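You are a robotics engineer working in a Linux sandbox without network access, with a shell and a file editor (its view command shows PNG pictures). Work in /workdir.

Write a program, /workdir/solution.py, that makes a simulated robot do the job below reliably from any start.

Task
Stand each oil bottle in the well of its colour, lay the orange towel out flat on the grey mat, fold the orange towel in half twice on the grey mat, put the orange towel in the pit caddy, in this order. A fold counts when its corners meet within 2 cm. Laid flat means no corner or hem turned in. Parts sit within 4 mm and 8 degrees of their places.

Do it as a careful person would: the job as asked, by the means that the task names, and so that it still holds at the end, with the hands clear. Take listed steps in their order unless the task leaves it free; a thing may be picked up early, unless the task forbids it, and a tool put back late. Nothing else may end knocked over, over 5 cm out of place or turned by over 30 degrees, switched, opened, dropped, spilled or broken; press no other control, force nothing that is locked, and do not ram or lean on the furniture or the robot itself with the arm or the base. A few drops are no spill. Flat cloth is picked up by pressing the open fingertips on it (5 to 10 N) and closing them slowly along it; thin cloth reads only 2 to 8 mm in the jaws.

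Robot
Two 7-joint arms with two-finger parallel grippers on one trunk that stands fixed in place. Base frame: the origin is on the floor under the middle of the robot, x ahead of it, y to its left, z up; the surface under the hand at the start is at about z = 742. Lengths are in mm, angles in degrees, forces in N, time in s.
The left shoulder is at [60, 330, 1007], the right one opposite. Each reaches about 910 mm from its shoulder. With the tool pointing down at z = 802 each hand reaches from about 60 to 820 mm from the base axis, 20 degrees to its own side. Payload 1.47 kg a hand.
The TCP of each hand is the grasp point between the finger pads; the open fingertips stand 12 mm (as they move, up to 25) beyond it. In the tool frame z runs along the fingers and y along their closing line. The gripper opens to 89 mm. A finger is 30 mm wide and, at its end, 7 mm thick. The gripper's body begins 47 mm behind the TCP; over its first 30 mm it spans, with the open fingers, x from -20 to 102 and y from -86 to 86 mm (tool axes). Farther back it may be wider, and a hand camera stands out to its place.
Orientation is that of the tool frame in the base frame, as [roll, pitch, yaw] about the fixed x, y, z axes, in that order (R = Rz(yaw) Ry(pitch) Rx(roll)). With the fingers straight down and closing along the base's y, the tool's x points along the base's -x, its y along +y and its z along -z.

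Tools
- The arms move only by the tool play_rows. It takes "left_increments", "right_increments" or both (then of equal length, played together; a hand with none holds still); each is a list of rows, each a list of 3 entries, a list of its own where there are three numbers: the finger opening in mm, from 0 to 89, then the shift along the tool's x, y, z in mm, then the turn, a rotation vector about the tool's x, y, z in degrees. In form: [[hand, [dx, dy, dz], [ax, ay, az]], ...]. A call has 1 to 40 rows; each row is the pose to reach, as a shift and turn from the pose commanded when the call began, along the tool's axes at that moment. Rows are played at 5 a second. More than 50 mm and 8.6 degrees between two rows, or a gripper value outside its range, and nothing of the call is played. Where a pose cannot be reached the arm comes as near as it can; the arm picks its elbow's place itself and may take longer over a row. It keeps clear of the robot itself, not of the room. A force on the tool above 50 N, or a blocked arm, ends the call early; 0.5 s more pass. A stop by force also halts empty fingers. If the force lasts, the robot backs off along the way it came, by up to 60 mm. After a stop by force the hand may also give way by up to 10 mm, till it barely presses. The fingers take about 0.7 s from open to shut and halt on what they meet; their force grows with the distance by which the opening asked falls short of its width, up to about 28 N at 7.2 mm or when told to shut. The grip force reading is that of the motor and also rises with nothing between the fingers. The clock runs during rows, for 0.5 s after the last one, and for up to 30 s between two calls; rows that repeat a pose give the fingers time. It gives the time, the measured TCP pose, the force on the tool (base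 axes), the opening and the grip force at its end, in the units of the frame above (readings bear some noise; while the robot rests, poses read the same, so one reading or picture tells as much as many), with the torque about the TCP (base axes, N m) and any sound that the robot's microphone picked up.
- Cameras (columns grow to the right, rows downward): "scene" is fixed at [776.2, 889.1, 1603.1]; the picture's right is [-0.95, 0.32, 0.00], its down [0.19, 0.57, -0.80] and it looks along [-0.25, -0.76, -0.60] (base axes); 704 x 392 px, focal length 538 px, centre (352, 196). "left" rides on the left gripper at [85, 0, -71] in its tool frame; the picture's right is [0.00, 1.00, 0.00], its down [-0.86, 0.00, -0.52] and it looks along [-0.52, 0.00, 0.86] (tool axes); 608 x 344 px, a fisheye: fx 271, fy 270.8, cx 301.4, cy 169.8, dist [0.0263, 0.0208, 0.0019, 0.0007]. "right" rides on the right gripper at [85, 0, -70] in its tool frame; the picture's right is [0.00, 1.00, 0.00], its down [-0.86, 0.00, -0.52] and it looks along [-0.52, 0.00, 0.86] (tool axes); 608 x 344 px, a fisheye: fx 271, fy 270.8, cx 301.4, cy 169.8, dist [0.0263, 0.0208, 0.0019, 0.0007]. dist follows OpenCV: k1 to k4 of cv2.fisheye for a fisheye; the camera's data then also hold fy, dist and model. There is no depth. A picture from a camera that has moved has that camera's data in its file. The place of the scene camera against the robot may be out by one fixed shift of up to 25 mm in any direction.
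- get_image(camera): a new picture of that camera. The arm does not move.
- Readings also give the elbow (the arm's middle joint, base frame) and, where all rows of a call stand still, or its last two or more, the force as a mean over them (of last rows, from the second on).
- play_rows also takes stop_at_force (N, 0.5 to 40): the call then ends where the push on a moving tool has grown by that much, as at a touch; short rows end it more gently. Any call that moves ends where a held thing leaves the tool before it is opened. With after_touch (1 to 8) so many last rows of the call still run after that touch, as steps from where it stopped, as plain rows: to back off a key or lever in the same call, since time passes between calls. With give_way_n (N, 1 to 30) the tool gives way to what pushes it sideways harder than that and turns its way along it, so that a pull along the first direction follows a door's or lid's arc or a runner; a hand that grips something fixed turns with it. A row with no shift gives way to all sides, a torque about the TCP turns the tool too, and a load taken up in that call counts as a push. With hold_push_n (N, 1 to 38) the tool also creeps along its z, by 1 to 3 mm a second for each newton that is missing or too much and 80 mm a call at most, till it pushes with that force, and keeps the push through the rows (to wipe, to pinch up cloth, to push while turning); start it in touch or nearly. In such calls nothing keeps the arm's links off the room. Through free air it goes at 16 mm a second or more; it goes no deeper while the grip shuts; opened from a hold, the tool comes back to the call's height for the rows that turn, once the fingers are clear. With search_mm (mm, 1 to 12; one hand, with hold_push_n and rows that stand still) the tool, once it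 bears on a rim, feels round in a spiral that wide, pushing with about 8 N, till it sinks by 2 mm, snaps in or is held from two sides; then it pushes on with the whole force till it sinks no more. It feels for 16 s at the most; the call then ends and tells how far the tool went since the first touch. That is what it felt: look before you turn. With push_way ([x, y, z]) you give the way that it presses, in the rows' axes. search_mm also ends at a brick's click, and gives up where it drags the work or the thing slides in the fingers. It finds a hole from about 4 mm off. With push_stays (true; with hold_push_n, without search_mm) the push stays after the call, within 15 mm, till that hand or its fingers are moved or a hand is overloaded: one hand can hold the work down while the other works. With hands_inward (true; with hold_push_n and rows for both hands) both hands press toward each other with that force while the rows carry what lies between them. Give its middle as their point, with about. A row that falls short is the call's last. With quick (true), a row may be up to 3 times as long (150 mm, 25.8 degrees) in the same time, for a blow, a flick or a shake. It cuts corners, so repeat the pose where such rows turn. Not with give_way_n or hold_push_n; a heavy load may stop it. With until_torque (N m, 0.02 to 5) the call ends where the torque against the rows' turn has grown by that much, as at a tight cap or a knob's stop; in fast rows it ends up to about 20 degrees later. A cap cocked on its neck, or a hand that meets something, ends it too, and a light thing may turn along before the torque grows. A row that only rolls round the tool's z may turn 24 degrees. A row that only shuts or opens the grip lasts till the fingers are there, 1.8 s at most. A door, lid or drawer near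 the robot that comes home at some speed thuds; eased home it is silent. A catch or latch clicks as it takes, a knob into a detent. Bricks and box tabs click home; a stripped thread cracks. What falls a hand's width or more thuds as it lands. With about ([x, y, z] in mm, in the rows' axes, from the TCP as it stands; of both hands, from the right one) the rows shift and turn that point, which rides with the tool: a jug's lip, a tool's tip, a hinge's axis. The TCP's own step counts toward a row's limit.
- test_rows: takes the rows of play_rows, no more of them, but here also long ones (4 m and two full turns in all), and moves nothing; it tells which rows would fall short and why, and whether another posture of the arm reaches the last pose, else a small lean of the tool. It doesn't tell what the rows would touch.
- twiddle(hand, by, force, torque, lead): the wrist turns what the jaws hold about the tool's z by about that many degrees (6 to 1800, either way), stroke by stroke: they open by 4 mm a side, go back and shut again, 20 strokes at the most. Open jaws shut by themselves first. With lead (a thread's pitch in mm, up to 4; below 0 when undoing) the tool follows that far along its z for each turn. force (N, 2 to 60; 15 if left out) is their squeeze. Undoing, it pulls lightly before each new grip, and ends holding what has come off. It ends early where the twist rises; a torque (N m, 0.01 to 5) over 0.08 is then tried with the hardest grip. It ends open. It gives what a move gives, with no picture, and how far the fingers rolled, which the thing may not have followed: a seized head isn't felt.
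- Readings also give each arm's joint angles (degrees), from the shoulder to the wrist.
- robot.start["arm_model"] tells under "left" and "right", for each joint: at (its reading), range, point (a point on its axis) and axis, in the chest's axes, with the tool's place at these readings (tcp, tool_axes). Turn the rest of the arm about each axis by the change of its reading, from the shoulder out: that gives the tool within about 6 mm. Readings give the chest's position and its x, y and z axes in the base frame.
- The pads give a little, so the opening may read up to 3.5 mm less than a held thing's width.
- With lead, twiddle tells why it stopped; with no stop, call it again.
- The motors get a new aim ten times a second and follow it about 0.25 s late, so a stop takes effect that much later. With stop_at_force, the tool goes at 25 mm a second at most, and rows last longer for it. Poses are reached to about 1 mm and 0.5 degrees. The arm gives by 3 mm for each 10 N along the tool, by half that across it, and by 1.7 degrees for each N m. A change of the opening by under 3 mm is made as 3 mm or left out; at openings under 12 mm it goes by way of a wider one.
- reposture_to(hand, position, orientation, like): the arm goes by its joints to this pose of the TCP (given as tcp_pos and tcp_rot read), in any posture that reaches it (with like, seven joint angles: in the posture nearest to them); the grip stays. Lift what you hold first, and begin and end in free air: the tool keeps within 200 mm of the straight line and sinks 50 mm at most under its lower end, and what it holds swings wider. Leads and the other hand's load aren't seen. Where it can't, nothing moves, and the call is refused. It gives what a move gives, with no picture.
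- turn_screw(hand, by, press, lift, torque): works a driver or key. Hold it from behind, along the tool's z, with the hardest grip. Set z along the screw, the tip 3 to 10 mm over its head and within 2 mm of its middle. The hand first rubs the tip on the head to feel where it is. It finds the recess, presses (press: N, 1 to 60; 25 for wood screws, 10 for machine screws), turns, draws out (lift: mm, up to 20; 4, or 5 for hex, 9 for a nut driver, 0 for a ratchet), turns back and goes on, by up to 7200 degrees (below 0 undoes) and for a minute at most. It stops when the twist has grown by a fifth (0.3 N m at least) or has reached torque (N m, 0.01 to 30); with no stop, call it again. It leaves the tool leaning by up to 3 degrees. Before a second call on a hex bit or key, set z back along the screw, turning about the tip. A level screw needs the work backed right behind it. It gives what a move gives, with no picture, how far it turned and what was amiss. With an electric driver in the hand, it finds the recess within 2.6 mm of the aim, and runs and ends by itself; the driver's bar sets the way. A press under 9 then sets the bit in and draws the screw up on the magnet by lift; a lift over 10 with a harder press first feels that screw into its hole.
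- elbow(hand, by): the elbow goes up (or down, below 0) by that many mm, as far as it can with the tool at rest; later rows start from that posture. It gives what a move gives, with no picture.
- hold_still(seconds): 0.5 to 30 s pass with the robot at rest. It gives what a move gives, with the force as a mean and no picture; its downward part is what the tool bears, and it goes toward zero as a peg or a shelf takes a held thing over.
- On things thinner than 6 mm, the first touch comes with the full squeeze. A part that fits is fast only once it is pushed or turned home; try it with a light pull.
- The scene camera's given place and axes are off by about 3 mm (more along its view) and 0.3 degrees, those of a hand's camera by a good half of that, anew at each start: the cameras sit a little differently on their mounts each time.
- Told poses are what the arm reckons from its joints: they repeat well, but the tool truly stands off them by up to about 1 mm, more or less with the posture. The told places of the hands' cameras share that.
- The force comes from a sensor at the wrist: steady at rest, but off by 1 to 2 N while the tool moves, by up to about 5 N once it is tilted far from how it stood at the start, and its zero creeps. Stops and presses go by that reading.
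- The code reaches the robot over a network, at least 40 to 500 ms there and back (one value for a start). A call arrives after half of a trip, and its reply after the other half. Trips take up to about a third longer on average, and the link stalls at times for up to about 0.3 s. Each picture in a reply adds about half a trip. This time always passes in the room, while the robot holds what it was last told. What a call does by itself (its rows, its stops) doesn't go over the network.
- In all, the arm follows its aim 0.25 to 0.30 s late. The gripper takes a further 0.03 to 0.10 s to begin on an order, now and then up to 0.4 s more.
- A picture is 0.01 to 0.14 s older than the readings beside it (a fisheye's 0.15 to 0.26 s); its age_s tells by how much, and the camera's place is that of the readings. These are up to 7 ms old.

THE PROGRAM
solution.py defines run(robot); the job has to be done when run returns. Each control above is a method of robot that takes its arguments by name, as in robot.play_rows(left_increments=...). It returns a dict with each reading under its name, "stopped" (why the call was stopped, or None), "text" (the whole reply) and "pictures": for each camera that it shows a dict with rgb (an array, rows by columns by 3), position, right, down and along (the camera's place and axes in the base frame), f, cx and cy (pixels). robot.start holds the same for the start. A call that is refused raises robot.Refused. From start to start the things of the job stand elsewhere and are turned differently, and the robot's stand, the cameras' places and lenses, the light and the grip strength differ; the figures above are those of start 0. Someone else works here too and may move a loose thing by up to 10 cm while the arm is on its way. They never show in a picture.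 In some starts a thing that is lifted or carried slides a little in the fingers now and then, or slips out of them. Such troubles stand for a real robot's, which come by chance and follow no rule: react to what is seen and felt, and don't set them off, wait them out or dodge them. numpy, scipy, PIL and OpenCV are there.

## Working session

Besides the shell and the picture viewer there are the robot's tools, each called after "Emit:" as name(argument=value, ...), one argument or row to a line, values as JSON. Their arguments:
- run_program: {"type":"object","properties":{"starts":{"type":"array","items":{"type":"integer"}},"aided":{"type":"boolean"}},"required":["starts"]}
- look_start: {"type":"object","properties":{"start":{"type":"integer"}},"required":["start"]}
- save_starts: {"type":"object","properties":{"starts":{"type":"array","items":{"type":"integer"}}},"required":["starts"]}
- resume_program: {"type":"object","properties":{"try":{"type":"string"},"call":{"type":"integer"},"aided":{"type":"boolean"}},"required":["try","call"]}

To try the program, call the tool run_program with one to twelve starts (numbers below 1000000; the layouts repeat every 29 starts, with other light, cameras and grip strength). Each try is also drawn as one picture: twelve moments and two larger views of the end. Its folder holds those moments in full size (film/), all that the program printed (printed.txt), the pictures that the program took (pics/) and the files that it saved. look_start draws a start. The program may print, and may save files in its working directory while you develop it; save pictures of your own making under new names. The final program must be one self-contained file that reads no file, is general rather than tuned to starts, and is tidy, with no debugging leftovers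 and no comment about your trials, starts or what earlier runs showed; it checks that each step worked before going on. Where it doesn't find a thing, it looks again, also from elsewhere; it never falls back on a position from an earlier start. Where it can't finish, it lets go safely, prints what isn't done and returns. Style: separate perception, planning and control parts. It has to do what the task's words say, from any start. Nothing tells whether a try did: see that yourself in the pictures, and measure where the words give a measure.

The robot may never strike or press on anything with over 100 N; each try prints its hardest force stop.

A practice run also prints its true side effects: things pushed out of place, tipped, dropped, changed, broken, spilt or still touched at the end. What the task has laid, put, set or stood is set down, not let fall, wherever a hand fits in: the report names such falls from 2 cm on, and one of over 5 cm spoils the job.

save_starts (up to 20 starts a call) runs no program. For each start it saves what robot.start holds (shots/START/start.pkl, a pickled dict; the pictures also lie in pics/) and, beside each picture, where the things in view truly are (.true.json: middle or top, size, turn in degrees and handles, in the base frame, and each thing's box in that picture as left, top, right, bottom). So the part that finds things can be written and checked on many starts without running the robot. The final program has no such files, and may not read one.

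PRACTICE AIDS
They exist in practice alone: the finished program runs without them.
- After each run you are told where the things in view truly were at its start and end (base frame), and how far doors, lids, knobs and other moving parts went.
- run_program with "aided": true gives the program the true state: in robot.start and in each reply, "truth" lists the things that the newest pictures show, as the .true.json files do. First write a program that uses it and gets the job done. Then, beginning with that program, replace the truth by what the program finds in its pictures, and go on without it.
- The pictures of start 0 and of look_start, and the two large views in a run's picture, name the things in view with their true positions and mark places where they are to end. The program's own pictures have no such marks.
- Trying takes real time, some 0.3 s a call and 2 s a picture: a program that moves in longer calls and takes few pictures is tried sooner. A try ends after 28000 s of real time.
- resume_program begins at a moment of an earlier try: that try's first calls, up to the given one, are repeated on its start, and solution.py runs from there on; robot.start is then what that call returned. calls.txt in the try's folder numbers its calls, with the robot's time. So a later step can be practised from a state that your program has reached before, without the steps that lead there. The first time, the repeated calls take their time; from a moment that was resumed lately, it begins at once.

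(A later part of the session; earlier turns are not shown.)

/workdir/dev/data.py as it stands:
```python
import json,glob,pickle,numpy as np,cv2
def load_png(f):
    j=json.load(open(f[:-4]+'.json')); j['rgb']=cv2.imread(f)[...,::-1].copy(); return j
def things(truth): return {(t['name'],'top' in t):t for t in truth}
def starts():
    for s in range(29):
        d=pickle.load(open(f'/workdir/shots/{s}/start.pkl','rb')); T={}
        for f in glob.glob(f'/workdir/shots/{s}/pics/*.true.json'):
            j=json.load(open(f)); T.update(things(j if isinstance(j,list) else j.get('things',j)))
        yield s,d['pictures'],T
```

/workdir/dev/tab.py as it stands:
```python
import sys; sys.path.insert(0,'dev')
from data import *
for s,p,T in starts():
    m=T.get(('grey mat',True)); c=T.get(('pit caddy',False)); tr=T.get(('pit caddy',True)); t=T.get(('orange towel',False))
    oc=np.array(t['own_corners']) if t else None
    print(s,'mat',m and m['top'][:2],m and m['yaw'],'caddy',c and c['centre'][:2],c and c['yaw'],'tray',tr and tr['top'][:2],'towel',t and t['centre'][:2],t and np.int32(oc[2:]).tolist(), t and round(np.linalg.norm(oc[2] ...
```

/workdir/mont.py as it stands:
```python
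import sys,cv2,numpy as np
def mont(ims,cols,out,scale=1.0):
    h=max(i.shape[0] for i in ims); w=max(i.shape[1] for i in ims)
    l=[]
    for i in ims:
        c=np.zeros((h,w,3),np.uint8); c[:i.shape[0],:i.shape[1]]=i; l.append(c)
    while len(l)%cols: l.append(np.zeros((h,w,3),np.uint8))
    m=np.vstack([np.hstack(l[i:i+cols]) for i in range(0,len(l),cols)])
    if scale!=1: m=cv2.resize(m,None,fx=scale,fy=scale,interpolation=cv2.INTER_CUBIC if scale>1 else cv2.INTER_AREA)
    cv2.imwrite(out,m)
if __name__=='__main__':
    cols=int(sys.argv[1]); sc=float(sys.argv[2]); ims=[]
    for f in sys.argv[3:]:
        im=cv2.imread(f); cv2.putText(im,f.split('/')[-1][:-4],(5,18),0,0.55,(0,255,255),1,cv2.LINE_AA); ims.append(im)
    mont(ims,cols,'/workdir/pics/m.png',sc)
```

```bash
cd /workdir && cat src/d_ctl.py src/e_bottles.py dev/hook.py
```

```text
# ======================================================================================
# Control
# ======================================================================================

class Arms:
    """Plays poses on the robot and keeps its latest readings."""

    def __init__(self, robot):
        self.robot = robot
        self.reading = robot.start
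        self.grip = {hand: 0.0 if robot.start[hand + "_grasp_force"] > 10 else self.width(hand)
                     for hand in HANDS}

    def turn(self, hand):
        return Rotation.from_euler("xyz", self.reading[hand + "_tcp_rot"], degrees=True)

    def pose(self, hand):
        return pose_from(self.reading[hand + "_tcp_pos"], self.turn(hand), self.grip[hand])

    def width(self, hand):
        return float(self.reading[hand + "_gripper_width"])

    def force(self, hand):
        return np.array(self.reading[hand + "_force"], float)

    def play(self, rows, **options):
        """One call: `rows` holds, for each row, the poses by hand. True if it ran to its end."""
        for hand in rows[0]:
            back, start = self.turn(hand).inv(), self.pose(hand).pos
            options[hand + "_increments"] = [
                [float(np.clip(row[hand].grip, 0.0, OPEN)),
                 back.apply(row[hand].pos - start).tolist(),
                 (back * rotation(row[hand])).as_rotvec(degrees=True).tolist()] for row in rows]
        self.reading = self.robot.play_rows(**options)
        self.grip.update({hand: pose.grip for hand, pose in rows[-1].items()})
        return not self.reading["stopped"]

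    def move(self, goals, step=45.0, least=1, rest=0, **options):
        """Takes hands through poses, in step with each other. True if nothing stopped them.

        `goals` gives a pose or a list of poses by hand, `step` the longest row, `least` the
        fewest rows from one pose to the next, and `rest` the rows of standing still at the end.
        """
        goals = {hand: [goal] if isinstance(goal, Pose) else list(goal)
                 for hand, goal in goals.items()}
        legs = [{hand: poses[min(i, len(poses) - 1)] for hand, poses in goals.items()}
                for i in range(max(map(len, goals.values())))]
        for _ in range(8):
            start, rows, leg_of_row = {hand: self.pose(hand) for hand in goals}, [], []
            for number, leg in enumerate(legs):
                count = max(least, *(rows_needed(h, start[h], leg[h], step) for h in leg))
                rows += [{h: blend(h, start[h], leg[h], k / count) for h in leg}
                         for k in range(1, count + 1)]
                leg_of_row += [number] * count
                start = leg
            if len(rows) <= 40:
                return self.play((rows + rows[-1:] * rest)[:40], **options)
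            if not self.play(rows[:40], **options):
                break
            legs = legs[leg_of_row[40]:]
        return False

    def shift(self, hands, xy=(0.0, 0.0), z=0.0, **options):
        return self.move({hand: shifted(self.pose(hand), xy, z) for hand in hands}, **options)

    def set_grip(self, hands, grip, least=1, **options):
        return self.move({hand: self.pose(hand)._replace(grip=grip) for hand in hands},
                         least=least, **options)

    def wait(self, seconds):
        self.reading = self.robot.hold_still(seconds=seconds)

    def unwind(self, hand, pose):
        """Goes to a pose by the joints, ending with the elbow up and the wrist unwound."""
        side = -1.0 if hand == "left" else 1.0
        like = [side * bearing(hand, pose.pos), 10, 0, 100, 0, 80, -side * roll(hand, pose)]
        try:
            self.reading = self.robot.reposture_to(
                hand=hand, position=pose.pos.tolist(), like=like,
                orientation=rotation(pose).as_euler("xyz", degrees=True).tolist())
        except self.robot.Refused:
            self.move({hand: pose})

    def picture(self, hand):
        picture = dict(self.robot.get_image(camera=hand)["pictures"][hand])
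        for key in ("position", "right", "down", "along"):
            picture[key] = np.array(picture[key], float)
        picture["rgb"] = np.ascontiguousarray(picture["rgb"], np.uint8)
        picture["covered"] = gripper_mask(picture, self.pose(hand)._replace(grip=self.width(hand)))
        return picture

    def look(self, hand, pose):
        """Goes to a pose, lets the picture catch up, and takes it."""
        self.move({hand: pose}, rest=2)
        return self.picture(hand)


# ======================================================================================
# The job
# ======================================================================================

class GiveUp(Exception):
    """A step can't be finished."""


class Bottles:
    """Finds the caddy and stands the bottles in its wells."""

    SWEEP = ((600.0, 120.0), (740.0, 60.0), (580.0, -80.0), (660.0, 290.0), (450.0, 120.0))
    OPENING = 46.0

    def __init__(self, arms):
        self.arms = arms
        self.caddy = None
        self.standing = {}

    def read(self, picture, middle, held=None):
        """Updates the caddy and the bottles from a picture; also returns the rings in it."""
        rings = find_rings(picture, middle, 320.0)
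        standing = find_standing(picture, middle, 320.0)
        standing.pop(held, None)
        if self.caddy:
            caddy = refit_caddy(self.caddy, rings, standing)
        else:
            row = find_row(rings)
            caddy = row and read_caddy(picture, row)
        if caddy:
            self.caddy, self.standing = caddy, standing
        return bool(caddy), rings

    def survey(self, held=None):
        """Looks for the caddy where it was, then all over the table, and then at it closely."""
        def view(xy, height, turn=0.0):
            pose = view_pose("left", xy, height, bearing("left", xy) + turn)
            pose = pose._replace(grip=self.arms.grip["left"] if held else OPEN)
            return self.read(self.arms.look("left", pose), xy, held)

        def closely(turn=0.0):
            return view(self.caddy.tray - 70.0 * self.caddy.inward, 300.0, turn)[0]

        if self.caddy and closely():
            return
        for xy in self.SWEEP:
            found, rings = view(xy, 430.0)
            named = [ring.xy for ring in rings if ring.colour]
            for turn in (0.0, 50.0, -50.0):
                if not found and len(named) >= 2:
                    found = view(np.median(named, axis=0), 300.0, turn)[0]
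            if found and (closely() or closely(50.0)):
                return
        raise GiveUp("the caddy was not found")

    def left_to_do(self):
        return [colour for colour in self.caddy.order if colour not in self.standing
                or norm(self.standing[colour] - self.caddy.well(colour)) > 6.0]

    def holds(self, hand):
        return 20.0 < self.arms.width(hand) < 31.0

    def pick(self, grasp, colour):
        """Takes an upright bottle; returns where its foot is in the tool's frame, or None."""
        arms, hand, xy = self.arms, grasp.hand, self.standing[colour]

        def over(lift, grip=self.OPENING):
            return bottle_pose(grasp, xy, grasp.pick_yaw, lift, grip)

        picture = arms.look(hand, drawn_in(hand, over(OVER_BOTTLES)))
        seen = find_standing(picture, xy, 60.0).get(colour)
        if seen is None or norm(seen - xy) > 15.0:
            return None
        xy = self.standing[colour] = seen
        arms.move({hand: over(48.0)}, step=25.0)
        if arms.move({hand: over(0.0)}, step=5.0, stop_at_force=5.0):
            arms.set_grip([hand], 0.0, least=3)
            foot = arms.turn(hand).inv().apply([0.0, 0.0, FLOOR - arms.pose(hand).pos[2]])
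            if self.holds(hand) and arms.move({hand: over(OVER_BOTTLES, 0.0)}, step=25.0):
                return foot
        self.let_go(hand)
        return None

    def let_go(self, hand):
        self.arms.set_grip([hand], self.OPENING - 4.0, least=2)
        rise = FLOOR + GRIP_HEIGHT + OVER_BOTTLES - self.arms.pose(hand).pos[2]
        self.arms.shift([hand], z=max(rise, 0.0), step=25.0)

    def find_well(self, grasp, colour):
        """Carries a bottle over its well; returns the well's exact place."""
        for _ in range(3):
            well = self.caddy.well(colour)
            pose = bottle_pose(grasp, well, grasp.place_yaw, OVER_BOTTLES, 0.0)
            picture = self.arms.look(grasp.hand, drawn_in(grasp.hand, pose))
            if not self.holds(grasp.hand):
                break
            for ring in find_rings(picture, well, 60.0):
                if ring.colour in (colour, None) and norm(ring.xy - well) < 10.0:
                    return ring.xy
            self.survey(held=colour)
        return None

    def seat(self, grasp, colour, foot, well):
        """Lines the held bottle up with its well and lowers it in. True once it stands in it."""
        arms, hand = self.arms, grasp.hand
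        across = way(grasp.place_yaw), left_of(way(grasp.place_yaw))
        seated = bottle_pose(grasp, well, grasp.place_yaw, 0.0, 0.0)
        arms.move({hand: shifted(seated, z=RIM - FLOOR + 22.0)}, step=25.0)
        if not arms.move({hand: shifted(seated, z=RIM - FLOOR + 3.0)}, step=5.0, rest=2, stop_at_force=3.0):
            arms.shift([hand], z=4.0, rest=2)
        for trial in ((0, 0), (0, 0), (-1, 0), (1, 0), (0, 1), (0, -1), (-2, 0), (2, 0)):
            for _ in range(2):
                if not self.holds(hand):
                    return False
                place = arms.pose(hand).pos + arms.turn(hand).apply(foot)
                miss = miss_of_foot(arms.picture(hand), place, well, colour)
                if miss is None:
                    return False
                miss = miss + 1.1 * (np.array(trial) @ across)
                dbg('   miss',r1(np.array(across)@miss),trial)
                if norm(miss) < 0.5:
                    break
                arms.shift([hand], miss, rest=2)
                if norm(miss) < 2.0:
                    break
            above = arms.pose(hand)
            m0=np.array(arms.reading[hand+'_moment']); f0=arms.force(hand)
            ok=arms.shift([hand], z=-12.0, step=1.5, stop_at_force=3.0)
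            if not ok:
                arms.wait(0.5); m=np.array(arms.reading[hand+'_moment'])-m0; f=arms.force(hand)-f0
                dbg('   rim F',r1(f),'M',m.round(3),'contact',r1(np.array(across)@(np.array([-m[1],m[0]])*1000/f[2])))
            else:
                arms.shift([hand], z=seated.pos[2] - 4.0 - arms.pose(hand).pos[2], step=4.0, stop_at_force=5.0)
            if arms.pose(hand).pos[2] < seated.pos[2] + 12.0:
                print(colour[0],'in',trial,round(arms.pose(hand).pos[2]-seated.pos[2],1),end='; ')
                return True
            print('rim',end=' ')
            arms.shift([hand], z=above.pos[2] - arms.pose(hand).pos[2], rest=2)
        return False

    def put_back(self, grasp, xy):
        arms, hand = self.arms, grasp.hand
        print('put back',end=' ')
        arms.shift([hand], z=max(FLOOR + GRIP_HEIGHT + OVER_BOTTLES - arms.pose(hand).pos[2], 0.0))
        arms.move({hand: [bottle_pose(grasp, xy, grasp.pick_yaw, lift, 0.0) for lift in (OVER_BOTTLES, 30.0)]}, step=25.0)
        arms.move({hand: bottle_pose(grasp, xy, grasp.pick_yaw, -5.0, 0.0)}, step=4.0, stop_at_force=4.0)

    def stand(self, colour):
        grasp = plan_bottle(self.caddy, self.standing[colour], colour, ["left"])
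        dbg(colour,grasp)
        foot = self.pick(grasp, colour)
        if foot is None:
            print('no pick',colour,end=' ')
            return False
        home = np.array([self.caddy.row, self.caddy.inward]) @ (self.standing[colour] - self.caddy.middle)
        well = self.find_well(grasp, colour)
        done = well is not None and self.seat(grasp, colour, foot, well)
        if not done and self.holds(grasp.hand):
            self.put_back(grasp, self.caddy.middle + home @ [self.caddy.row, self.caddy.inward])
        self.let_go(grasp.hand)
        return done

    def stand_all(self):
        for _ in range(6):
            self.survey()
            colours = self.left_to_do()
            dbg('survey',self.caddy,self.standing,colours)
            if not colours:
                return
            missing=[c for c in colours if c not in self.standing]
            if missing: print('missing',missing)
            colours=[c for c in colours if c in self.standing]
            if not colours: break
            grasp = plan_bottle(self.caddy, self.caddy.tray, self.caddy.order[2], ["left"])
            for colour in colours if way(grasp.place_yaw) @ self.caddy.row > 0 else colours[::-1]:
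                if not self.stand(colour):
                    break
        raise GiveUp("not every bottle stands in its well")


# ---- development hook (not part of the final program)
import pickle as _pk
class DBG: n=0; truth={}; log=open('log.txt','w')
def dbg(*a): print(*a,file=DBG.log,flush=True)
def true(name,top=False): return DBG.truth.get((name,top))
def r1(v): return np.round(np.asarray(v,float),1).tolist()
class _Robot:
    def __init__(s,r):
        s._r=r; s.start=r.start; s.Refused=r.Refused
        DBG.truth.update({(t['name'],'top' in t):t for t in r.start.get('truth') or []})
    def get_image(s,**k):
        x=s._r.get_image(**k); s.t=x.get('truth') or []
        DBG.truth.update({(t['name'],'top' in t):t for t in s.t}); return x
    def __getattr__(s,n):
        f=getattr(s._r,n)
        def g(**k):
            x=f(**k); hs=[h for h in HANDS if h+'_increments' in k or k.get('hand')==h]
            o={a:b for a,b in k.items() if 'increments' not in a and a not in('position','orientation','like','hand')}
            dbg(f"   . {x['time']} {n[:4]}",*[f"{h[0]}{len(k.get(h+'_increments',[]))} {r1(x[h+'_tcp_pos'])} F{x[h+'_force']} w{x[h+'_gripper_width']}/{x[h+'_grasp_force']} q{np.round(x[h+'_joint angles']).astype(int).tolist()}" for h in hs],o or '',x['stopped'] or '',('|'+x['text'][-400:] if 'search_mm' in k else ''),*[l for l in x['text'].splitlines() if 'sound' in l or 'thud' in l or 'short' in l])
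            return x
        return g
_pic=Arms.picture
def _picture(self,hand):
    p=_pic(self,hand); DBG.n+=1
    _pk.dump({'pic':p,'truth':self.robot.t,'tool':tuple(self.pose(hand)),'hand':hand,'width':self.width(hand)},open(f'v_{DBG.n:02d}_{hand}.pkl','wb'))
    t=[t for t in self.robot.t if t['name']=='orange towel']
    dbg(f'pic {DBG.n} {hand}',*([np.int32(t[0]['own_corners']).tolist(),t[0]['lies_open']] if t else []))
    return p
Arms.picture=_picture
_play=Arms.play
def _p(self,rows,**o):
    ok=_play(self,rows,**o)
    for h,q in rows[-1].items():
        e=self.pose(h).pos-q.pos; a=np.degrees((self.turn(h).inv()*rotation(q)).magnitude())
        if ok and not o and (norm(e)>8 or a>3): dbg('   !! off',h,r1(e),round(a,1),'stretch',round(stretch(h,q)),'roll',round(roll(h,q)))
    return ok
Arms.play=_p
_run=run
def run(robot): _run(_Robot(robot))
```

```bash
cd /workdir && cat dev/e32.py; echo ------; cat dev/ctl1.py | head -220
```

```text
Pinch = namedtuple("Pinch", "xy yaw opening force slide")
def pinch(A,ps,hover=830.0):
    P={h:within_reach(h,pose_at(p.xy,TABLE+TIP,p.yaw,p.opening),FULL_STRETCH-5) for h,p in ps.items()}
    A.move({h:[drawn_in(h,shifted(q,z=170)),shifted(q,z=hover-q.pos[2])] for h,q in P.items()})
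    for h,q in P.items():
        A.move({h:shifted(q,z=-12)},step=5,stop_at_force=2.5)
    f=max(p.force for p in ps.values())
    A.move({h:A.pose(h) for h in ps},least=3,hold_push_n=f)
    A.move({h:shifted(A.pose(h),p.slide)._replace(grip=0) for h,p in ps.items()},least=6,hold_push_n=f)
    print([(round(A.pose(h).pos[2]),A.width(h)) for h in ps],end=' ')
def blunt(c,xy):
    d=np.linalg.norm(c.outline-xy,axis=1); near=c.outline[d<45]
    inward=unit(c.outline[(d>50)&(d<80)].mean(0)-near.mean(0)); s=near@inward
    tip=near[s<s.min()+10].mean(0); return tip,inward

def run(robot):
    A=Arms(robot)
    A.unwind('right',view_pose('right',(560,-230),470,0)); A.unwind('left',rest_pose('left')); mat=find_mat(A.picture('right'),(560,-230)); A.move({'right':rest_pose('right')})
    t=true('orange towel'); p=A.look('left',view_pose('left',t['centre'][:2],330,0)); c=find_towel(p,t['centre'][:2],752)
    a=max(range(60,136,5),key=lambda a:np.ptp(c.outline@way(a))); s=c.outline@way(a); side=-60; Z=np.zeros(2); hs=HANDS
    ps={}
    for h,i in (('left',s.argmax()),('right',s.argmin())):
        tip,inward=blunt(c,c.outline[i]); q=tip+20*inward
        while mat.depth(q)<-18: q=q+2*inward
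        ps[h]=Pinch(q,heading(-inward),70 if norm(q-tip)<25 else 86,7,Z)
    ps['left']=ps['left']._replace(yaw=min((ps['left'].yaw,ps['left'].yaw+180),key=lambda y:abs(wrap(y-10))))
    print(a,[round(wrap(p.yaw)) for p in ps.values()])
    pinch(A,ps)
    Y={h:wrap(p.yaw-(a-90)) for h,p in ps.items()}
    def two(xy,z,w): return {h:within_reach(h,pose_at(xy+s*w/2*mat.left,z,Y[h],0)) for h,s in (('left',1),('right',-1))}
    def go(path,**k): return A.move({h:[q[h] for q in path] for h in HANDS},**k)
    w=norm(ps['left'].xy-ps['right'].xy); xy=mat.place(20,side)
    go([two(c.middle,950,w),two(c.middle,1140,w),two(xy,1140,w)],step=30)
    go([two(xy,1140,400)],step=3,stop_at_force=1.5); w=norm(A.pose('left').pos-A.pose('right').pos)-6
    A.wait(1); robot.get_image(camera='scene')
    go([two(xy,1090,w),two(mat.place(270,side),830,w),two(mat.place(280,side),795,w)],step=20)
    print(round(w),[A.width(h) for h in hs])
    A.set_grip(hs,60,least=3); A.shift(hs,z=130,step=25)
    A.move({'left':rest_pose('left')}); A.look('right',view_pose('right',mat.place(200,side),430,0))
------
import numpy as np, cv2, pickle, time
from collections import namedtuple
from scipy.spatial.transform import Rotation as Rot
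HANDS=('left','right')
SH={'left':np.array([60,330,1007.]),'right':np.array([60,-330,1007.])}
TABLE=742.
def unit(v):
    v=np.asarray(v,float); return v/np.linalg.norm(v)
def wrap(a): return (a+180.)%360.-180.
def heading(v): return float(np.degrees(np.arctan2(v[1],v[0])))
def way(a): return np.array([np.cos(np.radians(a)),np.sin(np.radians(a))])
Pose=namedtuple('Pose','pos yaw lean grip')
def P(xy,z,yaw,grip,lean=(0,0)): return Pose(np.array([xy[0],xy[1],z],float),float(yaw),np.array(lean,float),float(grip))
def rot(p):
    return Rot.from_rotvec([p.lean[1],-p.lean[0],0],degrees=True)*Rot.from_euler('xyz',[180,0,p.yaw],degrees=True)
def az(h,pos): return heading(np.asarray(pos)[:2]-SH[h][:2])
def roll(h,p): return wrap(p.yaw-az(h,p.pos))
def pick_yaw(h,xy,closing,prefer=None):
    """yaw whose closing line has the given heading"""
    c=[closing+90,closing-90]
    ok=[y for y in c if abs(wrap(y-az(h,xy)))<150]
    if prefer is None: return min(ok,key=lambda y:abs(wrap(y-az(h,xy))))
    return min(ok,key=lambda y:abs(wrap(y-az(h,xy))-wrap(prefer-az(h,xy))))
def stretch(h,p):
    z=rot(p).apply([0,0,1]); w=p.pos-247*z-SH[h]
    a=w@z; r=np.linalg.norm(w-a*z)
    return np.hypot(a,r-76)
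class Bot:
    def __init__(s,robot):
        s.r=robot; s.last=robot.start; s.n=0; s.quiet=True
        s.grip={h:(0. if s.last[h+'_grasp_force']>10 else min(89.,round(s.last[h+'_gripper_width']))) for h in HANDS}
        s.truth=robot.start.get('truth')
    def R(s,h): return Rot.from_euler('xyz',s.last[h+'_tcp_rot'],degrees=True)
    def pose(s,h):
        R=s.R(h); z=R.apply([0,0,1]); r=np.hypot(z[0],z[1])
        lean=z[:2]/max(r,1e-9)*np.degrees(np.arctan2(r,-z[2]))
        x=(Rot.from_rotvec([lean[1],-lean[0],0],degrees=True).inv()*R).apply([1,0,0])
        return Pose(np.array(s.last[h+'_tcp_pos'],float),heading(x),lean,s.grip[h])
    def mix(s,h,a,b,t):
        pos=a.pos+(b.pos-a.pos)*t; r0=roll(h,a); r1=roll(h,b)
        turn=(r1-r0)+wrap(az(h,b.pos)-az(h,a.pos))
        return Pose(pos,a.yaw+turn*t,a.lean+(b.lean-a.lean)*t,a.grip+(b.grip-a.grip)*t)
    def count(s,h,a,b,step):
        turn=(roll(h,b)-roll(h,a))+wrap(az(h,b.pos)-az(h,a.pos))
        ang=np.hypot(turn,np.linalg.norm(b.lean-a.lean))*(1+np.radians(max(np.linalg.norm(a.lean),np.linalg.norm(b.lean)))*0.3)
        return int(max(1,np.ceil(np.linalg.norm(b.pos-a.pos)/step),np.ceil(ang/8.)))
    def move(s,step=45,rows=1,**kw):
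        wps={h:(kw.pop(h)) for h in HANDS if h in kw}
        wps={h:[s.pose(h)]+([w] if isinstance(w,Pose) else list(w)) for h,w in wps.items()}
        m=max(len(w) for w in wps.values()); wps={h:w+[w[-1]]*(m-len(w)) for h,w in wps.items()}
        path={h:[] for h in wps}
        for i in range(m-1):
            n=max([rows]+[s.count(h,w[i],w[i+1],step) for h,w in wps.items()])
            for h,w in wps.items(): path[h]+=[s.mix(h,w[i],w[i+1],k/n) for k in range(1,n+1)]
        return s.play(path,**kw)
    def play(s,path,**kw):
        n=len(next(iter(path.values())))
        for i in range(0,n,40):
            a={}
            for h,p in path.items():
                inv=s.R(h).inv(); p0=np.array(s.last[h+'_tcp_pos'])
                a[h+'_increments']=[[float(np.clip(q.grip,0,89)),inv.apply(q.pos-p0).tolist(),(inv*rot(q)).as_rotvec(degrees=True).tolist()] for q in p[i:i+40]]
            s.last=s.r.play_rows(**a,**kw)
            for h,p in path.items():
                q=p[i:i+40][-1]; s.grip[h]=q.grip; mp=np.array(s.last[h+'_tcp_pos'])
                if not s.quiet or (np.linalg.norm(mp-q.pos)>6 and not kw) or (s.last['stopped'] and 'as much' not in s.last['stopped']): print(f"  t={s.last['time']} {h[0]} {mp.round(1)} err {(mp-q.pos).round(1)} {np.degrees((s.R(h).inv()*rot(q)).magnitude()):.1f}d F {s.last[h+'_force']} w {s.last[h+'_gripper_width']}/{s.last[h+'_grasp_force']} roll {roll(h,q):.0f} q {np.round(s.last[h+'_joint angles']).astype(int).tolist()} {(s.last['stopped'] or '')[:70]}")
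            if s.last['stopped']: break
        return s.last
    def pic(s,cam,name=None):
        r=s.r.get_image(camera=cam); p=r['pictures'][cam]
        s.n+=1; s.truth=r.get('truth')
        pickle.dump({'pic':p,'truth':r.get('truth'),'read':{k:v for k,v in s.last.items() if k!='pictures'}},open(f'v_{s.n:02d}{name or ""}_{cam}.pkl','wb'))
        t=s.true('orange towel')
        if t and name: print('  towel',name,t['own_corners'],t['lies_open'],t['top_z'])
        return p
    def true(s,name):
        for t in s.truth or []:
            if t['name']==name: return t
    def corners(s): return np.array(s.true('orange towel')['own_corners'])
    def pinch(s,spots,opening=44,force=7,hover=800,rows=4):
        """spots: hand -> (xy,yaw,lean)"""
        s.move(**{h:[s.pose(h)._replace(pos=np.r_[s.pose(h).pos[:2],max(s.pose(h).pos[2],hover+40)]),P(xy,hover+40,yaw,opening,lean),P(xy,hover,yaw,opening,lean)] for h,(xy,yaw,lean) in spots.items()})
        for h,(xy,yaw,lean) in spots.items():
            s.move(**{h:P(xy,745,yaw,opening,lean)},step=5,stop_at_force=3)
            s.move(**{h:s.pose(h)._replace(grip=0)},rows=rows,hold_push_n=force)
            print('  pinch',h,s.last['time'],s.last[h+'_tcp_pos'][2],s.last[h+'_gripper_width'],s.last[h+'_grasp_force'])
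    def look(s,h,xy,name=None,height=380,yaw=None):
        yaw=(az(h,xy)+(-90 if h=='left' else 90)) if yaw is None else yaw
        lean=way(yaw)*22
        R=rot(P(xy,0,yaw,89,lean)); cam=np.array([xy[0],xy[1],TABLE+height])
        pos=cam-R.apply([85,0,-71])
        s.move(**{h:P(pos[:2],pos[2],yaw,89,lean)})
        s.r.hold_still(seconds=0.5)
        return s.pic(h,name)
    def repost(s,h,p):
        a=az(h,p.pos); sg=-1 if h=='left' else 1
        like=[sg*a,10,0,100,0,80,-sg*roll(h,p)]
        s.last=s.r.reposture_to(hand=h,position=p.pos.tolist(),orientation=rot(p).as_euler('xyz',degrees=True).tolist(),like=like)
        if s.last['stopped']: print(f"  t={s.last['time']} repost {h[0]} {s.last[h+'_tcp_pos']} q {np.round(s.last[h+'_joint angles']).astype(int).tolist()} elbow {s.last[h+'_elbow']} {s.last['stopped']}")
def reach(h,xy,z,grip,rl=0,yaw=None,limit=630):
    a=az(h,xy)
    for l in range(0,91,2):
        p=P(xy,z,a+rl if yaw is None else yaw,grip,way(a)*l)
        if stretch(h,p)<limit: return p
    return p
def view(h,xy,height=380,rl=0):
    yaw=az(h,xy)+rl
    lean=way(yaw)*22
    R=rot(P(xy,0,yaw,89,lean)); cam=np.array([xy[0],xy[1],TABLE+height])
    pos=cam-R.apply([85,0,-71])
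    return P(pos[:2],pos[2],yaw,89,lean)

def two(x,y,z,w,yl=0,yr=0): return dict(left=reach('left',(x,y+w/2),z,0,yaw=yl),right=reach('right',(x,y-w/2),z,0,yaw=yr))
def both(b,path,**kw): b.move(left=[p['left'] for p in path],right=[p['right'] for p in path],**kw)
def grips(b): return [(b.last[h+'_gripper_width'],b.last[h+'_grasp_force']) for h in HANDS]
def release(b,hands=HANDS,back=(0,0,120),opening=40):
    b.move(**{h:b.pose(h)._replace(grip=opening) for h in hands},rows=3)
    b.move(**{h:b.pose(h)._replace(pos=b.pose(h).pos+back) for h in hands},step=25)
def pinch2(b,spots,opening=44,force=7,hover=790,rows=4):
    b.move(**{h:[P(xy,hover+60,yaw,opening,lean),P(xy,hover,yaw,opening,lean)] for h,(xy,yaw,lean) in spots.items()})
    b.move(**{h:P(xy,745,yaw,opening,lean) for h,(xy,yaw,lean) in spots.items()},step=5,stop_at_force=2.5)
    b.move(**{h:b.pose(h) for h in spots},rows=3,hold_push_n=force)
    print([ (b.last[h+'_tcp_pos'][2],b.last[h+'_force'][2]) for h in spots])
    b.move(**{h:b.pose(h)._replace(grip=0) for h in spots},rows=rows,hold_push_n=force)
    print('pinch',b.last['time'],[ (b.last[h+'_tcp_pos'][2],b.last[h+'_force'][2]) for h in spots],grips(b))
def pinch2(b,spots,opening=44,force=7,hover=790,rows=4,shift={}):
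    b.move(**{h:[P(xy,hover+60,yaw,opening,lean),P(xy,hover,yaw,opening,lean)] for h,(xy,yaw,lean) in spots.items()})
    b.move(**{h:P(xy,745,yaw,opening,lean) for h,(xy,yaw,lean) in spots.items()},step=5,stop_at_force=2.5)
    b.move(**{h:b.pose(h) for h in spots},rows=2,hold_push_n=force)
    b.move(**{h:b.pose(h)._replace(grip=0,pos=b.pose(h).pos+np.r_[shift.get(h,(0,0)),0]) for h in spots},rows=rows,hold_push_n=force)
    print('pinch',b.last['time'],[ (b.last[h+'_tcp_pos'],b.last[h+'_force']) for h in spots],grips(b))
def flip(b,h,src,dst,opening=44,force=8,inset=27,short=4,side=0,lean=45,apex=0.78,zend=790,pics=True,shift=True):
    """src: middle of the edge that moves, dst: middle of the edge it goes to"""
    u=unit(dst-src); L=np.linalg.norm(dst-src); n=np.array([-u[1],u[0]])
    yaw=pick_yaw(h,src,heading(u))
    p=src+u*inset; sh=u*(opening/2-4) if shift else u*0
    pinch2(b,{h:(p,yaw,(0,0))},opening=opening,force=force,rows=6,shift={h:sh})
    if pics: b.pic(h,'grip')
    a=inset+opening/2; r=L/2-a; mid=src+u*L/2
    path=[]
    for t in (0.2,0.35,0.5,0.65,0.8,0.92,1.0):
        l=lean*np.clip((t-0.35)/0.55,0,1)
        s=-r*np.cos(np.pi*t)-short*t; z=745+(zend-18-745)*t+apex*r*np.sin(np.pi*t)
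        tip=mid+u*s+n*side*t
        path.append(P(tip+u*25*np.sin(np.radians(l)),z+25*np.cos(np.radians(l)),yaw,0,-u*l))
    b.move(**{h:path[:3]},step=15)
    if pics: b.pic('scene','hang');b.pic(h)
    b.move(**{h:path[3:]},step=15)
    if pics: b.pic('scene','laid')
    print(grips(b))
    b.move(**{h:b.pose(h)._replace(grip=opening)},rows=3)
    b.move(**{h:b.pose(h)._replace(pos=b.pose(h).pos+np.r_[u*40,45])},step=15)
def look(h,pt,dist,yaw=None,tilt=21,limit=625):
    a=az(h,pt); yaw=a if yaw is None else yaw
    for extra in range(0,70,2):
        lean=tilt*way(yaw)+extra*way(a)
        R=rot(P(pt,0,yaw,89,lean)); ray=R.apply([-np.sin(np.radians(21)),0,np.cos(np.radians(21))])
        pos=np.asarray(pt,float)-dist*ray-R.apply([85,0,-71])
        p=P(pos[:2],pos[2],yaw,89,lean)
        if stretch(h,p)<limit: break
    return p
```

```bash
cd /workdir && for f in e8 e9 e14 e16; do echo "--- $f"; cat dev/$f.py; done; cat dev/show.py; cat dev/heaps.py; ls dev; python3 dev/tab.py
```

```text
--- e8
def run(robot):
    b=Bot(robot)
    b.pic('right'); m=np.array([565,-305,741]); x0=m[0]-247+45; y=m[1]+10
    c=b.corners()
    l,r=(0,1) if c[0][1]>c[1][1] else (1,0)
    u=unit(c[l][:2]-c[r][:2]); v=np.array([u[1],-u[0]]); yaw=heading(v)
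    pl=c[l][:2]-u*20+v*13; pr=c[r][:2]+u*20+v*13
    b.move(left=P(pl,940,yaw,44),right=P(pr,940,yaw,44))
    pinch2(b,{'left':(pl,yaw,(0,0)),'right':(pr,yaw,(0,0))},opening=42,shift={'left':-u*16,'right':u*16},rows=6)
    b.pic('right','grip'); b.pic('left')
    Y=dict(yl=0,yr=0)
    b.move(**two(x0+100,y,1140,180,**Y),step=30)
    b.move(**two(x0+100,y,1140,330,**Y),step=2,stop_at_force=1.5)
    w=b.last['left_tcp_pos'][1]-b.last['right_tcp_pos'][1]; print('width',w,grips(b))
    w-=6
    b.move(**two(x0+380,y,1135,w,**Y),step=30)
    robot.hold_still(seconds=1)
    b.pic('scene','hang')
    both(b,[two(x0+x,y,z,w,**Y) for x,z in [(290,1040),(200,950),(100,855),(20,784),(0,772)]],step=20)
    b.pic('right','laid'); print(grips(b))
    release(b,opening=44)
    b.move(left=reach('left',(400,300),1000,89),right=view('right',(x0+190,y),430))
    b.pic('right','laid')
--- e9
def run(robot):
    b=Bot(robot)
    b.pic('right'); m=np.array([565,-305,741]); x0=m[0]-247+70; y=m[1]+30
    c=b.corners()[:,:2]
    ml=(c[1]+c[2])/2+[0,3]; mr=(c[0]+c[3])/2+[0,-3]
    u=unit(ml-mr); v=np.array([u[1],-u[0]]); yaw=heading(-u)
    pl=ml-u*20; pr=mr+u*20
    b.move(left=P(pl,940,yaw,44),right=P(pr,940,yaw,44))
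    pinch2(b,{'left':(pl,yaw,(0,0)),'right':(pr,yaw,(0,0))},opening=44)
    b.pic('right','grip'); b.pic('left')
    Y=dict(yl=-90,yr=-90); w=np.linalg.norm(pl-pr); mid=(pl+pr)/2
    b.move(**two(mid[0],mid[1],975,w,**Y),step=20)
    b.move(**two(x0+200,y,965,w,**Y),step=20)
    b.last=robot.hold_still(seconds=1)
    b.pic('scene','hang');b.pic('right')
    both(b,[two(x0+x,y,z,w,**Y) for x,z in [(160,920),(100,865),(20,792),(0,775)]],step=15)
    b.pic('right','laid'); print(grips(b))
    release(b,opening=30)
    b.move(left=reach('left',(400,300),1000,89),right=view('right',(x0+100,y),300))
    b.pic('right','laid')
--- e14
def run(robot):
    b=Bot(robot)
    b.pic('right')
    c=b.corners()[:,:2]
    u=unit(c[1]+c[2]-c[0]-c[3]); v=np.array([u[1],-u[0]])
    dst=(c[1]+c[2])/2-v*70; src=(c[0]+c[3])/2-v*70
    flip(b,'right',src,dst,force=9,short=4,inset=25,lean=50)
    b.move(right=view('right',dst-u*60,280))
    b.pic('right','laid')
--- e16
def run(robot):
    b=Bot(robot)
    b.pic('right')
    u=np.array([-1,0.]); p=np.array([377+36,-212.]); yaw=-90
    pinch2(b,{'right':(p,yaw,(0,0))},opening=64,force=10,rows=8,hover=810)
    b.pic('right','grip')
    b.move(right=[P(p-u*20,840,yaw,0),P(p-u*70,900,yaw,0),P(p-u*90,960,yaw,0)],step=15)
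    b.last=robot.hold_still(seconds=1)
    b.pic('scene','hang'); b.pic('right'); print(grips(b))
    q=p+[40,-100]
    b.move(right=P(q-u*120,950,yaw,0),step=25)
    b.move(right=[P(q+u*s,z,yaw,0,-u*l) for s,z,l in [(-110,915,5),(-70,865,15),(-30,822,25),(0,790,25)]],step=12)
    b.pic('scene','down')
    b.move(right=b.pose('right')._replace(grip=60),rows=5)
    b.move(right=P(q+u*15,880,yaw,60),step=15)
    b.move(right=view('right',q-u*50,280))
    b.pic('right','laid')
import sys,glob,pickle,os; sys.path.insert(0,'/workdir'); os.chdir('/tmp')
from solution import *
from mont import mont
def show(f,half=(230,230),step=1.3,label=None):
    d=pickle.load(open(f,'rb')); p=d['pic']; t=[t for t in d['truth'] if t['name']=='orange towel']
    c=find_towel(p,p['position'][:2]); mid=c.middle if c else p['position'][:2]
    plan=Plan(p,mid,half,746,step)
    im=np.clip(plan.rgb[...,::-1]*255*0.85/np.percentile(plan.value,97)*(0.5+0.5*plan.seen[...,None]),0,255).astype(np.uint8)[::-1,::-1].copy()
    def px(q): k=(np.asarray(q)[:2]-plan.origin)/plan.step; return (int(im.shape[1]-1-k[1]),int(im.shape[0]-1-k[0]))
    txt=label or f.split('runs/')[1].replace('start','').replace('/v_',' ')[:-9]
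    if c:
        for q,s in zip(c.outline[::2],c.striped[::2]): cv2.circle(im,px(q),1 if s else 0,(255,0,255) if s else (0,255,0),-1)
        for k in c.tips(): cv2.putText(im,f'{k.angle:.0f}',px(k.xy-18*k.inward+[-5,10]),0,0.4,(0,255,0),1,cv2.LINE_AA)
        b=c.box([1,0]); txt+=f' {c.spread:.2f} {b.depth:.0f}x{b.width:.0f}'+('' if c.whole else ' CUT')
    if t:
        txt+=f" o{t[0]['lies_open']}"
        for i,q in enumerate(t[0]['own_corners']):
            q=np.array(q); z=q[2]; q=p['position']+(q-p['position'])*(746-p['position'][2])/(q[2]-p['position'][2])
            cv2.circle(im,px(q),2,(255,0,0),-1); cv2.putText(im,f'{i}'+(f':{z-742:.0f}' if z>748 else ''),px(q),0,0.45,(255,255,0),1,cv2.LINE_AA)
    cv2.putText(im,txt,(3,14),0,0.45,(0,255,255),1,cv2.LINE_AA); return im
if __name__=='__main__':
    mont([show('/workdir/'+f) for f in sys.argv[2:]],int(sys.argv[1]),'/workdir/pics/m.png',1)
import sys,glob,pickle,os; sys.path.insert(0,'/workdir'); os.chdir('/tmp')
from solution import *
from mont import mont
ims=[]
for r in sorted(glob.glob('/workdir/runs/'+sys.argv[1]+'*'),key=lambda r:int(r.split('start')[1])):
    f=sorted(glob.glob(r+'/v_*'))[-2]
    d=pickle.load(open(f,'rb')); p=d['pic']; t=[t for t in d['truth'] if t['name']=='orange towel'][0]
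    plan=Plan(p,t['centre'][:2],(150,170),760,0.7)
    im=np.clip(plan.rgb[...,::-1]*255*0.8/np.percentile(plan.value,95),0,255).astype(np.uint8)[::-1,::-1].copy()
    for i,c in enumerate(t['own_corners']):
        c=np.array(c); q=p['position']+(c-p['position'])*(760-p['position'][2])/(c[2]-p['position'][2])
        k=(q[:2]-plan.origin)/plan.step; px=(int(im.shape[1]-1-k[1]),int(im.shape[0]-1-k[0]))
        cv2.circle(im,px,3,(255,0,0),-1); cv2.putText(im,f'{i}:{c[2]-742:.0f}',px,0,0.5,(255,255,0),1,cv2.LINE_AA)
    cv2.putText(im,r.split('_')[-1],(5,18),0,0.6,(0,255,255),1,cv2.LINE_AA); ims.append(im)
mont(ims,4,'/workdir/pics/m.png',1)
chk_b.py
ctl0.py
ctl1.py
data.py
e1.py
e10.py
e11.py
e12.py
e13.py
e14.py
e15.py
e16.py
e17.py
e2.py
e20.py
e21.py
e3.py
e30.py
e31.py
e32.py
e4.py
e5.py
e6.py
e7.py
e8.py
e9.py
heaps.py
hook.py
lay.py
pl.py
show.py
tab.py
vp.py
0 mat [565.0, -305.0] 90.0 caddy [676.0, 47.0] -89.0 tray [696.0, 47.0] towel [386.0, 120.0] [[405, 220, 757], [407, 7, 743]] 213
1 mat [465.0, -255.0] 90.0 caddy [631.0, 4.0] -166.0 tray [636.0, -16.0] towel [323.0, 154.0] [[356, 238, 776], [361, 19, 743]] 222
2 mat [465.0, -205.0] 90.0 caddy [576.0, 67.0] 158.0 tray [568.0, 48.0] towel [279.0, 206.0] [[294, 303, 757], [359, 97, 743]] 216
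3 mat [515.0, -305.0] 90.0 caddy [639.0, 53.0] -87.0 tray [659.0, 54.0] towel [344.0, 18.0] [[400, 90, 757], [358, -112, 766]] 207
4 mat [515.0, -155.0] 90.0 caddy [574.0, 115.0] 172.0 tray [572.0, 95.0] towel [284.0, 255.0] [[320, 332, 784], [330, 103, 764]] 230
5 mat [465.0, -205.0] 90.0 caddy [588.0, 162.0] -90.0 tray [608.0, 162.0] towel [308.0, 214.0] [[200, 278, 743], [359, 115, 746]] 228
6 mat [515.0, -105.0] 90.0 caddy [679.0, 182.0] -75.0 tray [698.0, 187.0] towel [347.0, 299.0] [[374, 385, 769], [402, 175, 743]] 213
7 mat [465.0, -255.0] 90.0 caddy [524.0, 37.0] -166.0 tray [529.0, 17.0] towel [243.0, 109.0] [[304, 156, 759], [268, 2, 743]] 159
8 mat [515.0, -255.0] 90.0 caddy [716.0, 80.0] -100.0 tray [735.0, 76.0] towel [318.0, 158.0] [[381, 230, 794], [320, 6, 751]] 236
9 mat [565.0, -105.0] 90.0 caddy [708.0, 249.0] -87.0 tray [728.0, 250.0] towel [366.0, 283.0] [[383, 374, 758], [446, 166, 744]] 218
10 mat [515.0, -205.0] 90.0 caddy [575.0, 100.0] 179.0 tray [574.0, 80.0] towel [346.0, 224.0] [[270, 304, 748], [353, 107, 782]] 216
11 mat [615.0, -205.0] 90.0 caddy [742.0, 153.0] -91.0 tray [762.0, 152.0] towel [460.0, 227.0] [[486, 316, 791], [509, 102, 743]] 221
12 mat [515.0, -305.0] 90.0 caddy [643.0, -43.0] -139.0 tray [656.0, -58.0] towel [338.0, 22.0] [[346, 116, 756], [374, -113, 744]] 231
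13 mat [615.0, -205.0] 90.0 caddy [679.0, 99.0] -176.0 tray [681.0, 79.0] towel [420.0, 191.0] [[355, 242, 788], [482, 80, 743]] 211
14 mat [565.0, -105.0] 90.0 caddy [647.0, 188.0] 9.0 tray [644.0, 207.0] towel [390.0, 329.0] [[402, 430, 783], [462, 247, 743]] 197
15 mat [565.0, -155.0] 90.0 caddy [626.0, 98.0] -85.0 tray [646.0, 99.0] towel [377.0, 258.0] [[409, 333, 758], [429, 130, 743]] 205
16 mat [565.0, -155.0] 90.0 caddy [735.0, 143.0] -123.0 tray [752.0, 132.0] towel [369.0, 294.0] [[378, 371, 763], [443, 231, 752]] 155
17 mat [565.0, -155.0] 90.0 caddy [724.0, 194.0] -91.0 tray [744.0, 194.0] towel [380.0, 258.0] [[303, 271, 774], [424, 118, 750]] 197
18 mat [515.0, -255.0] 90.0 caddy [645.0, 30.0] 76.0 tray [625.0, 34.0] towel [337.0, 67.0] [[384, 154, 772], [397, -41, 744]] 197
19 mat [465.0, -305.0] 90.0 caddy [545.0, -20.0] -175.0 tray [547.0, -40.0] towel [307.0, 91.0] [[344, 165, 775], [330, -63, 759]] 229
20 mat [465.0, -105.0] 90.0 caddy [588.0, 262.0] -90.0 tray [608.0, 262.0] towel [258.0, 333.0] [[317, 398, 755], [260, 205, 771]] 202
21 mat [615.0, -155.0] 90.0 caddy [678.0, 102.0] 78.0 tray [658.0, 106.0] towel [418.0, 245.0] [[478, 308, 784], [381, 90, 761]] 240
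22 mat [565.0, -155.0] 90.0 caddy [695.0, 163.0] -98.0 tray [715.0, 160.0] towel [337.0, 214.0] [[264, 244, 756], [424, 136, 743]] 193
23 mat [465.0, -105.0] 90.0 caddy [686.0, 209.0] -179.0 tray [686.0, 189.0] towel [322.0, 206.0] [[255, 205, 766], [421, 112, 744]] 192
24 mat [465.0, -255.0] 90.0 caddy [633.0, 51.0] 178.0 tray [633.0, 30.0] towel [283.0, 153.0] [[217, 189, 793], [295, 7, 750]] 203
25 mat [565.0, -255.0] 90.0 caddy [705.0, 103.0] -86.0 tray [725.0, 104.0] towel [399.0, 68.0] [[439, 156, 771], [443, -71, 745]] 229
26 mat [565.0, -255.0] 90.0 caddy [671.0, 30.0] -21.0 tray [678.0, 49.0] towel [379.0, 120.0] [[411, 195, 755], [423, -12, 743]] 208
27 mat [465.0, -255.0] 90.0 caddy [672.0, 86.0] -92.0 tray [692.0, 85.0] towel [297.0, 151.0] [[298, 241, 751], [388, 66, 743]] 197
28 mat [515.0, -255.0] 90.0 caddy [612.0, 76.0] -104.0 tray [631.0, 72.0] towel [299.0, 170.0] [[360, 228, 771], [285, 30, 743]] 214
```

```bash
cd /workdir && ls runs | tail -20; python3 dev/heaps.py 027
```

```text
026_start4
026_start5
026_start6
026_start8
027_start1
027_start10
027_start2
027_start3
027_start5
028_start1
028_start10
028_start2
028_start3
028_start5
029_start11
029_start13
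029_start14
029_start2
029_start4
029_start5
```

View /workdir/pics/m.png

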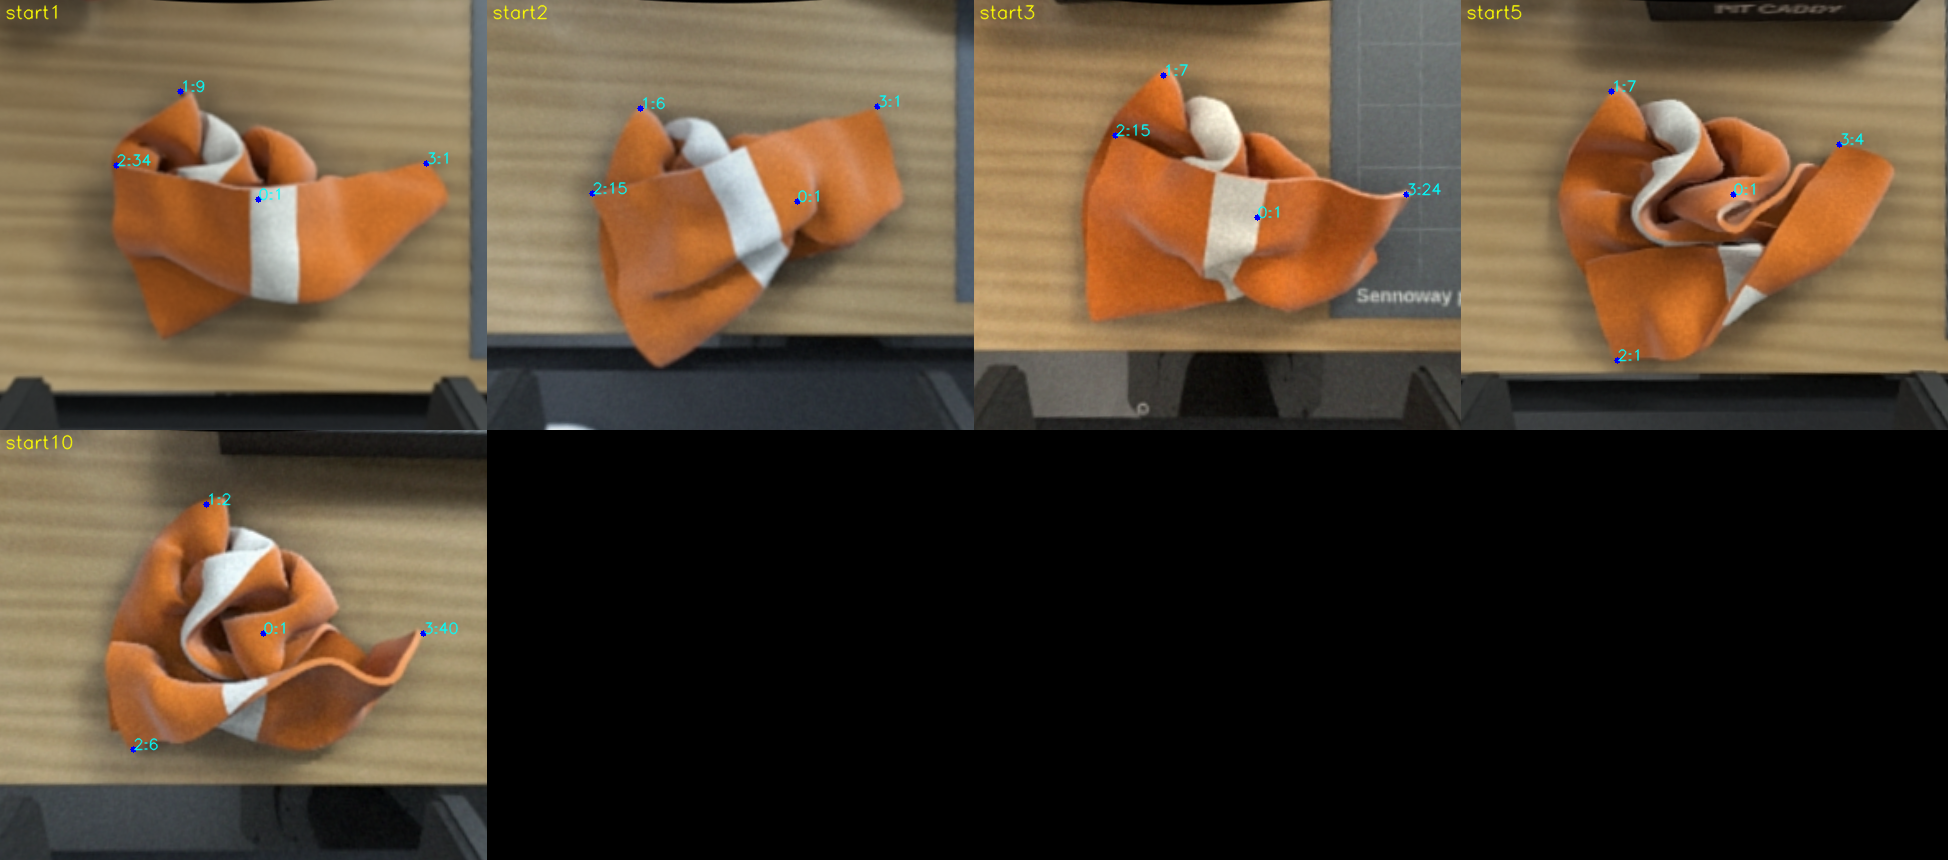

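```bash
cd /workdir && cat dev/e31.py | tail -32; python3 dev/show.py 5 $(for r in runs/027* runs/028*; do ls $r/v_* | tail -1; done)
```

```text
    for h,q in P.items():
        A.move({h:shifted(q,z=-12)},step=5,stop_at_force=2.5)
    f=max(p.force for p in ps.values())
    A.move({h:A.pose(h) for h in ps},least=3,hold_push_n=f)
    A.move({h:shifted(A.pose(h),p.slide)._replace(grip=0) for h,p in ps.items()},least=6,hold_push_n=f)
    print([(round(A.pose(h).pos[2]),A.width(h)) for h in ps],end=' ')
def blunt(c,xy):
    d=np.linalg.norm(c.outline-xy,axis=1); near=c.outline[d<45]
    inward=unit(c.outline[(d>50)&(d<80)].mean(0)-near.mean(0)); s=near@inward
    tip=near[s<s.min()+10].mean(0); return tip,inward
def run(robot):
    A=Arms(robot)
    A.unwind('right',view_pose('right',(560,-230),470,0)); A.unwind('left',rest_pose('left')); mat=find_mat(A.picture('right'),(560,-230)); A.move({'right':rest_pose('right')})
    t=true('orange towel'); p=A.look('left',view_pose('left',t['centre'][:2],330,0)); c=find_towel(p,t['centre'][:2],752)
    oc=np.array(true('orange towel')['own_corners'])[:,:2]
    tip,inward=blunt(c,oc[3]); side=-70; Z=np.zeros(2)
    if MODE==2:
        h='right'; A.move({'left':rest_pose('left')})
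        pinch(A,{h:Pinch(tip+20*inward,heading(-inward),70,7,Z)})
        def at(d,z,yaw=YAW): return within_reach(h,pose_at(mat.place(d,side),z,yaw,0))
        A.move({h:[within_reach(h,pose_at(c.middle,1000,heading(-inward),0)),within_reach(h,pose_at(c.middle,1200,heading(-inward),0)),at(20,1230)]},step=30); A.wait(1); robot.get_image(camera='scene')
        A.move({h:[at(320,880),at(340,800)]},step=20); hs=[h]
    else:
        t1,i1=blunt(c,oc[1]); hs=HANDS
        pinch(A,{'right':Pinch(tip+20*inward,heading(-inward),70,7,Z),'left':Pinch(t1+15*i1,heading(-i1),56,7,Z)})
        def two(xy,z,w): return {h:within_reach(h,pose_at(xy+s*w/2*mat.left,z,y,0)) for h,s,y in (('left',1,45),('right',-1,-45))}
        def go(path,**k): A.move({h:[q[h] for q in path] for h in HANDS},**k)
        go([two(c.middle,950,230),two(c.middle,1100,330),two(mat.place(20,side),1100,380)],step=30); A.wait(1); robot.get_image(camera='scene')
        go([two(mat.place(20,side),1040,300),two(mat.place(240,side),830,260),two(mat.place(250,side),795,260)],step=20)
    print([A.width(h) for h in hs])
    A.set_grip(hs,60,least=3); A.shift(hs,z=130,step=25)
    A.move({'left':rest_pose('left')}); A.look('right',view_pose('right',mat.place(180,side),430,0))
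```

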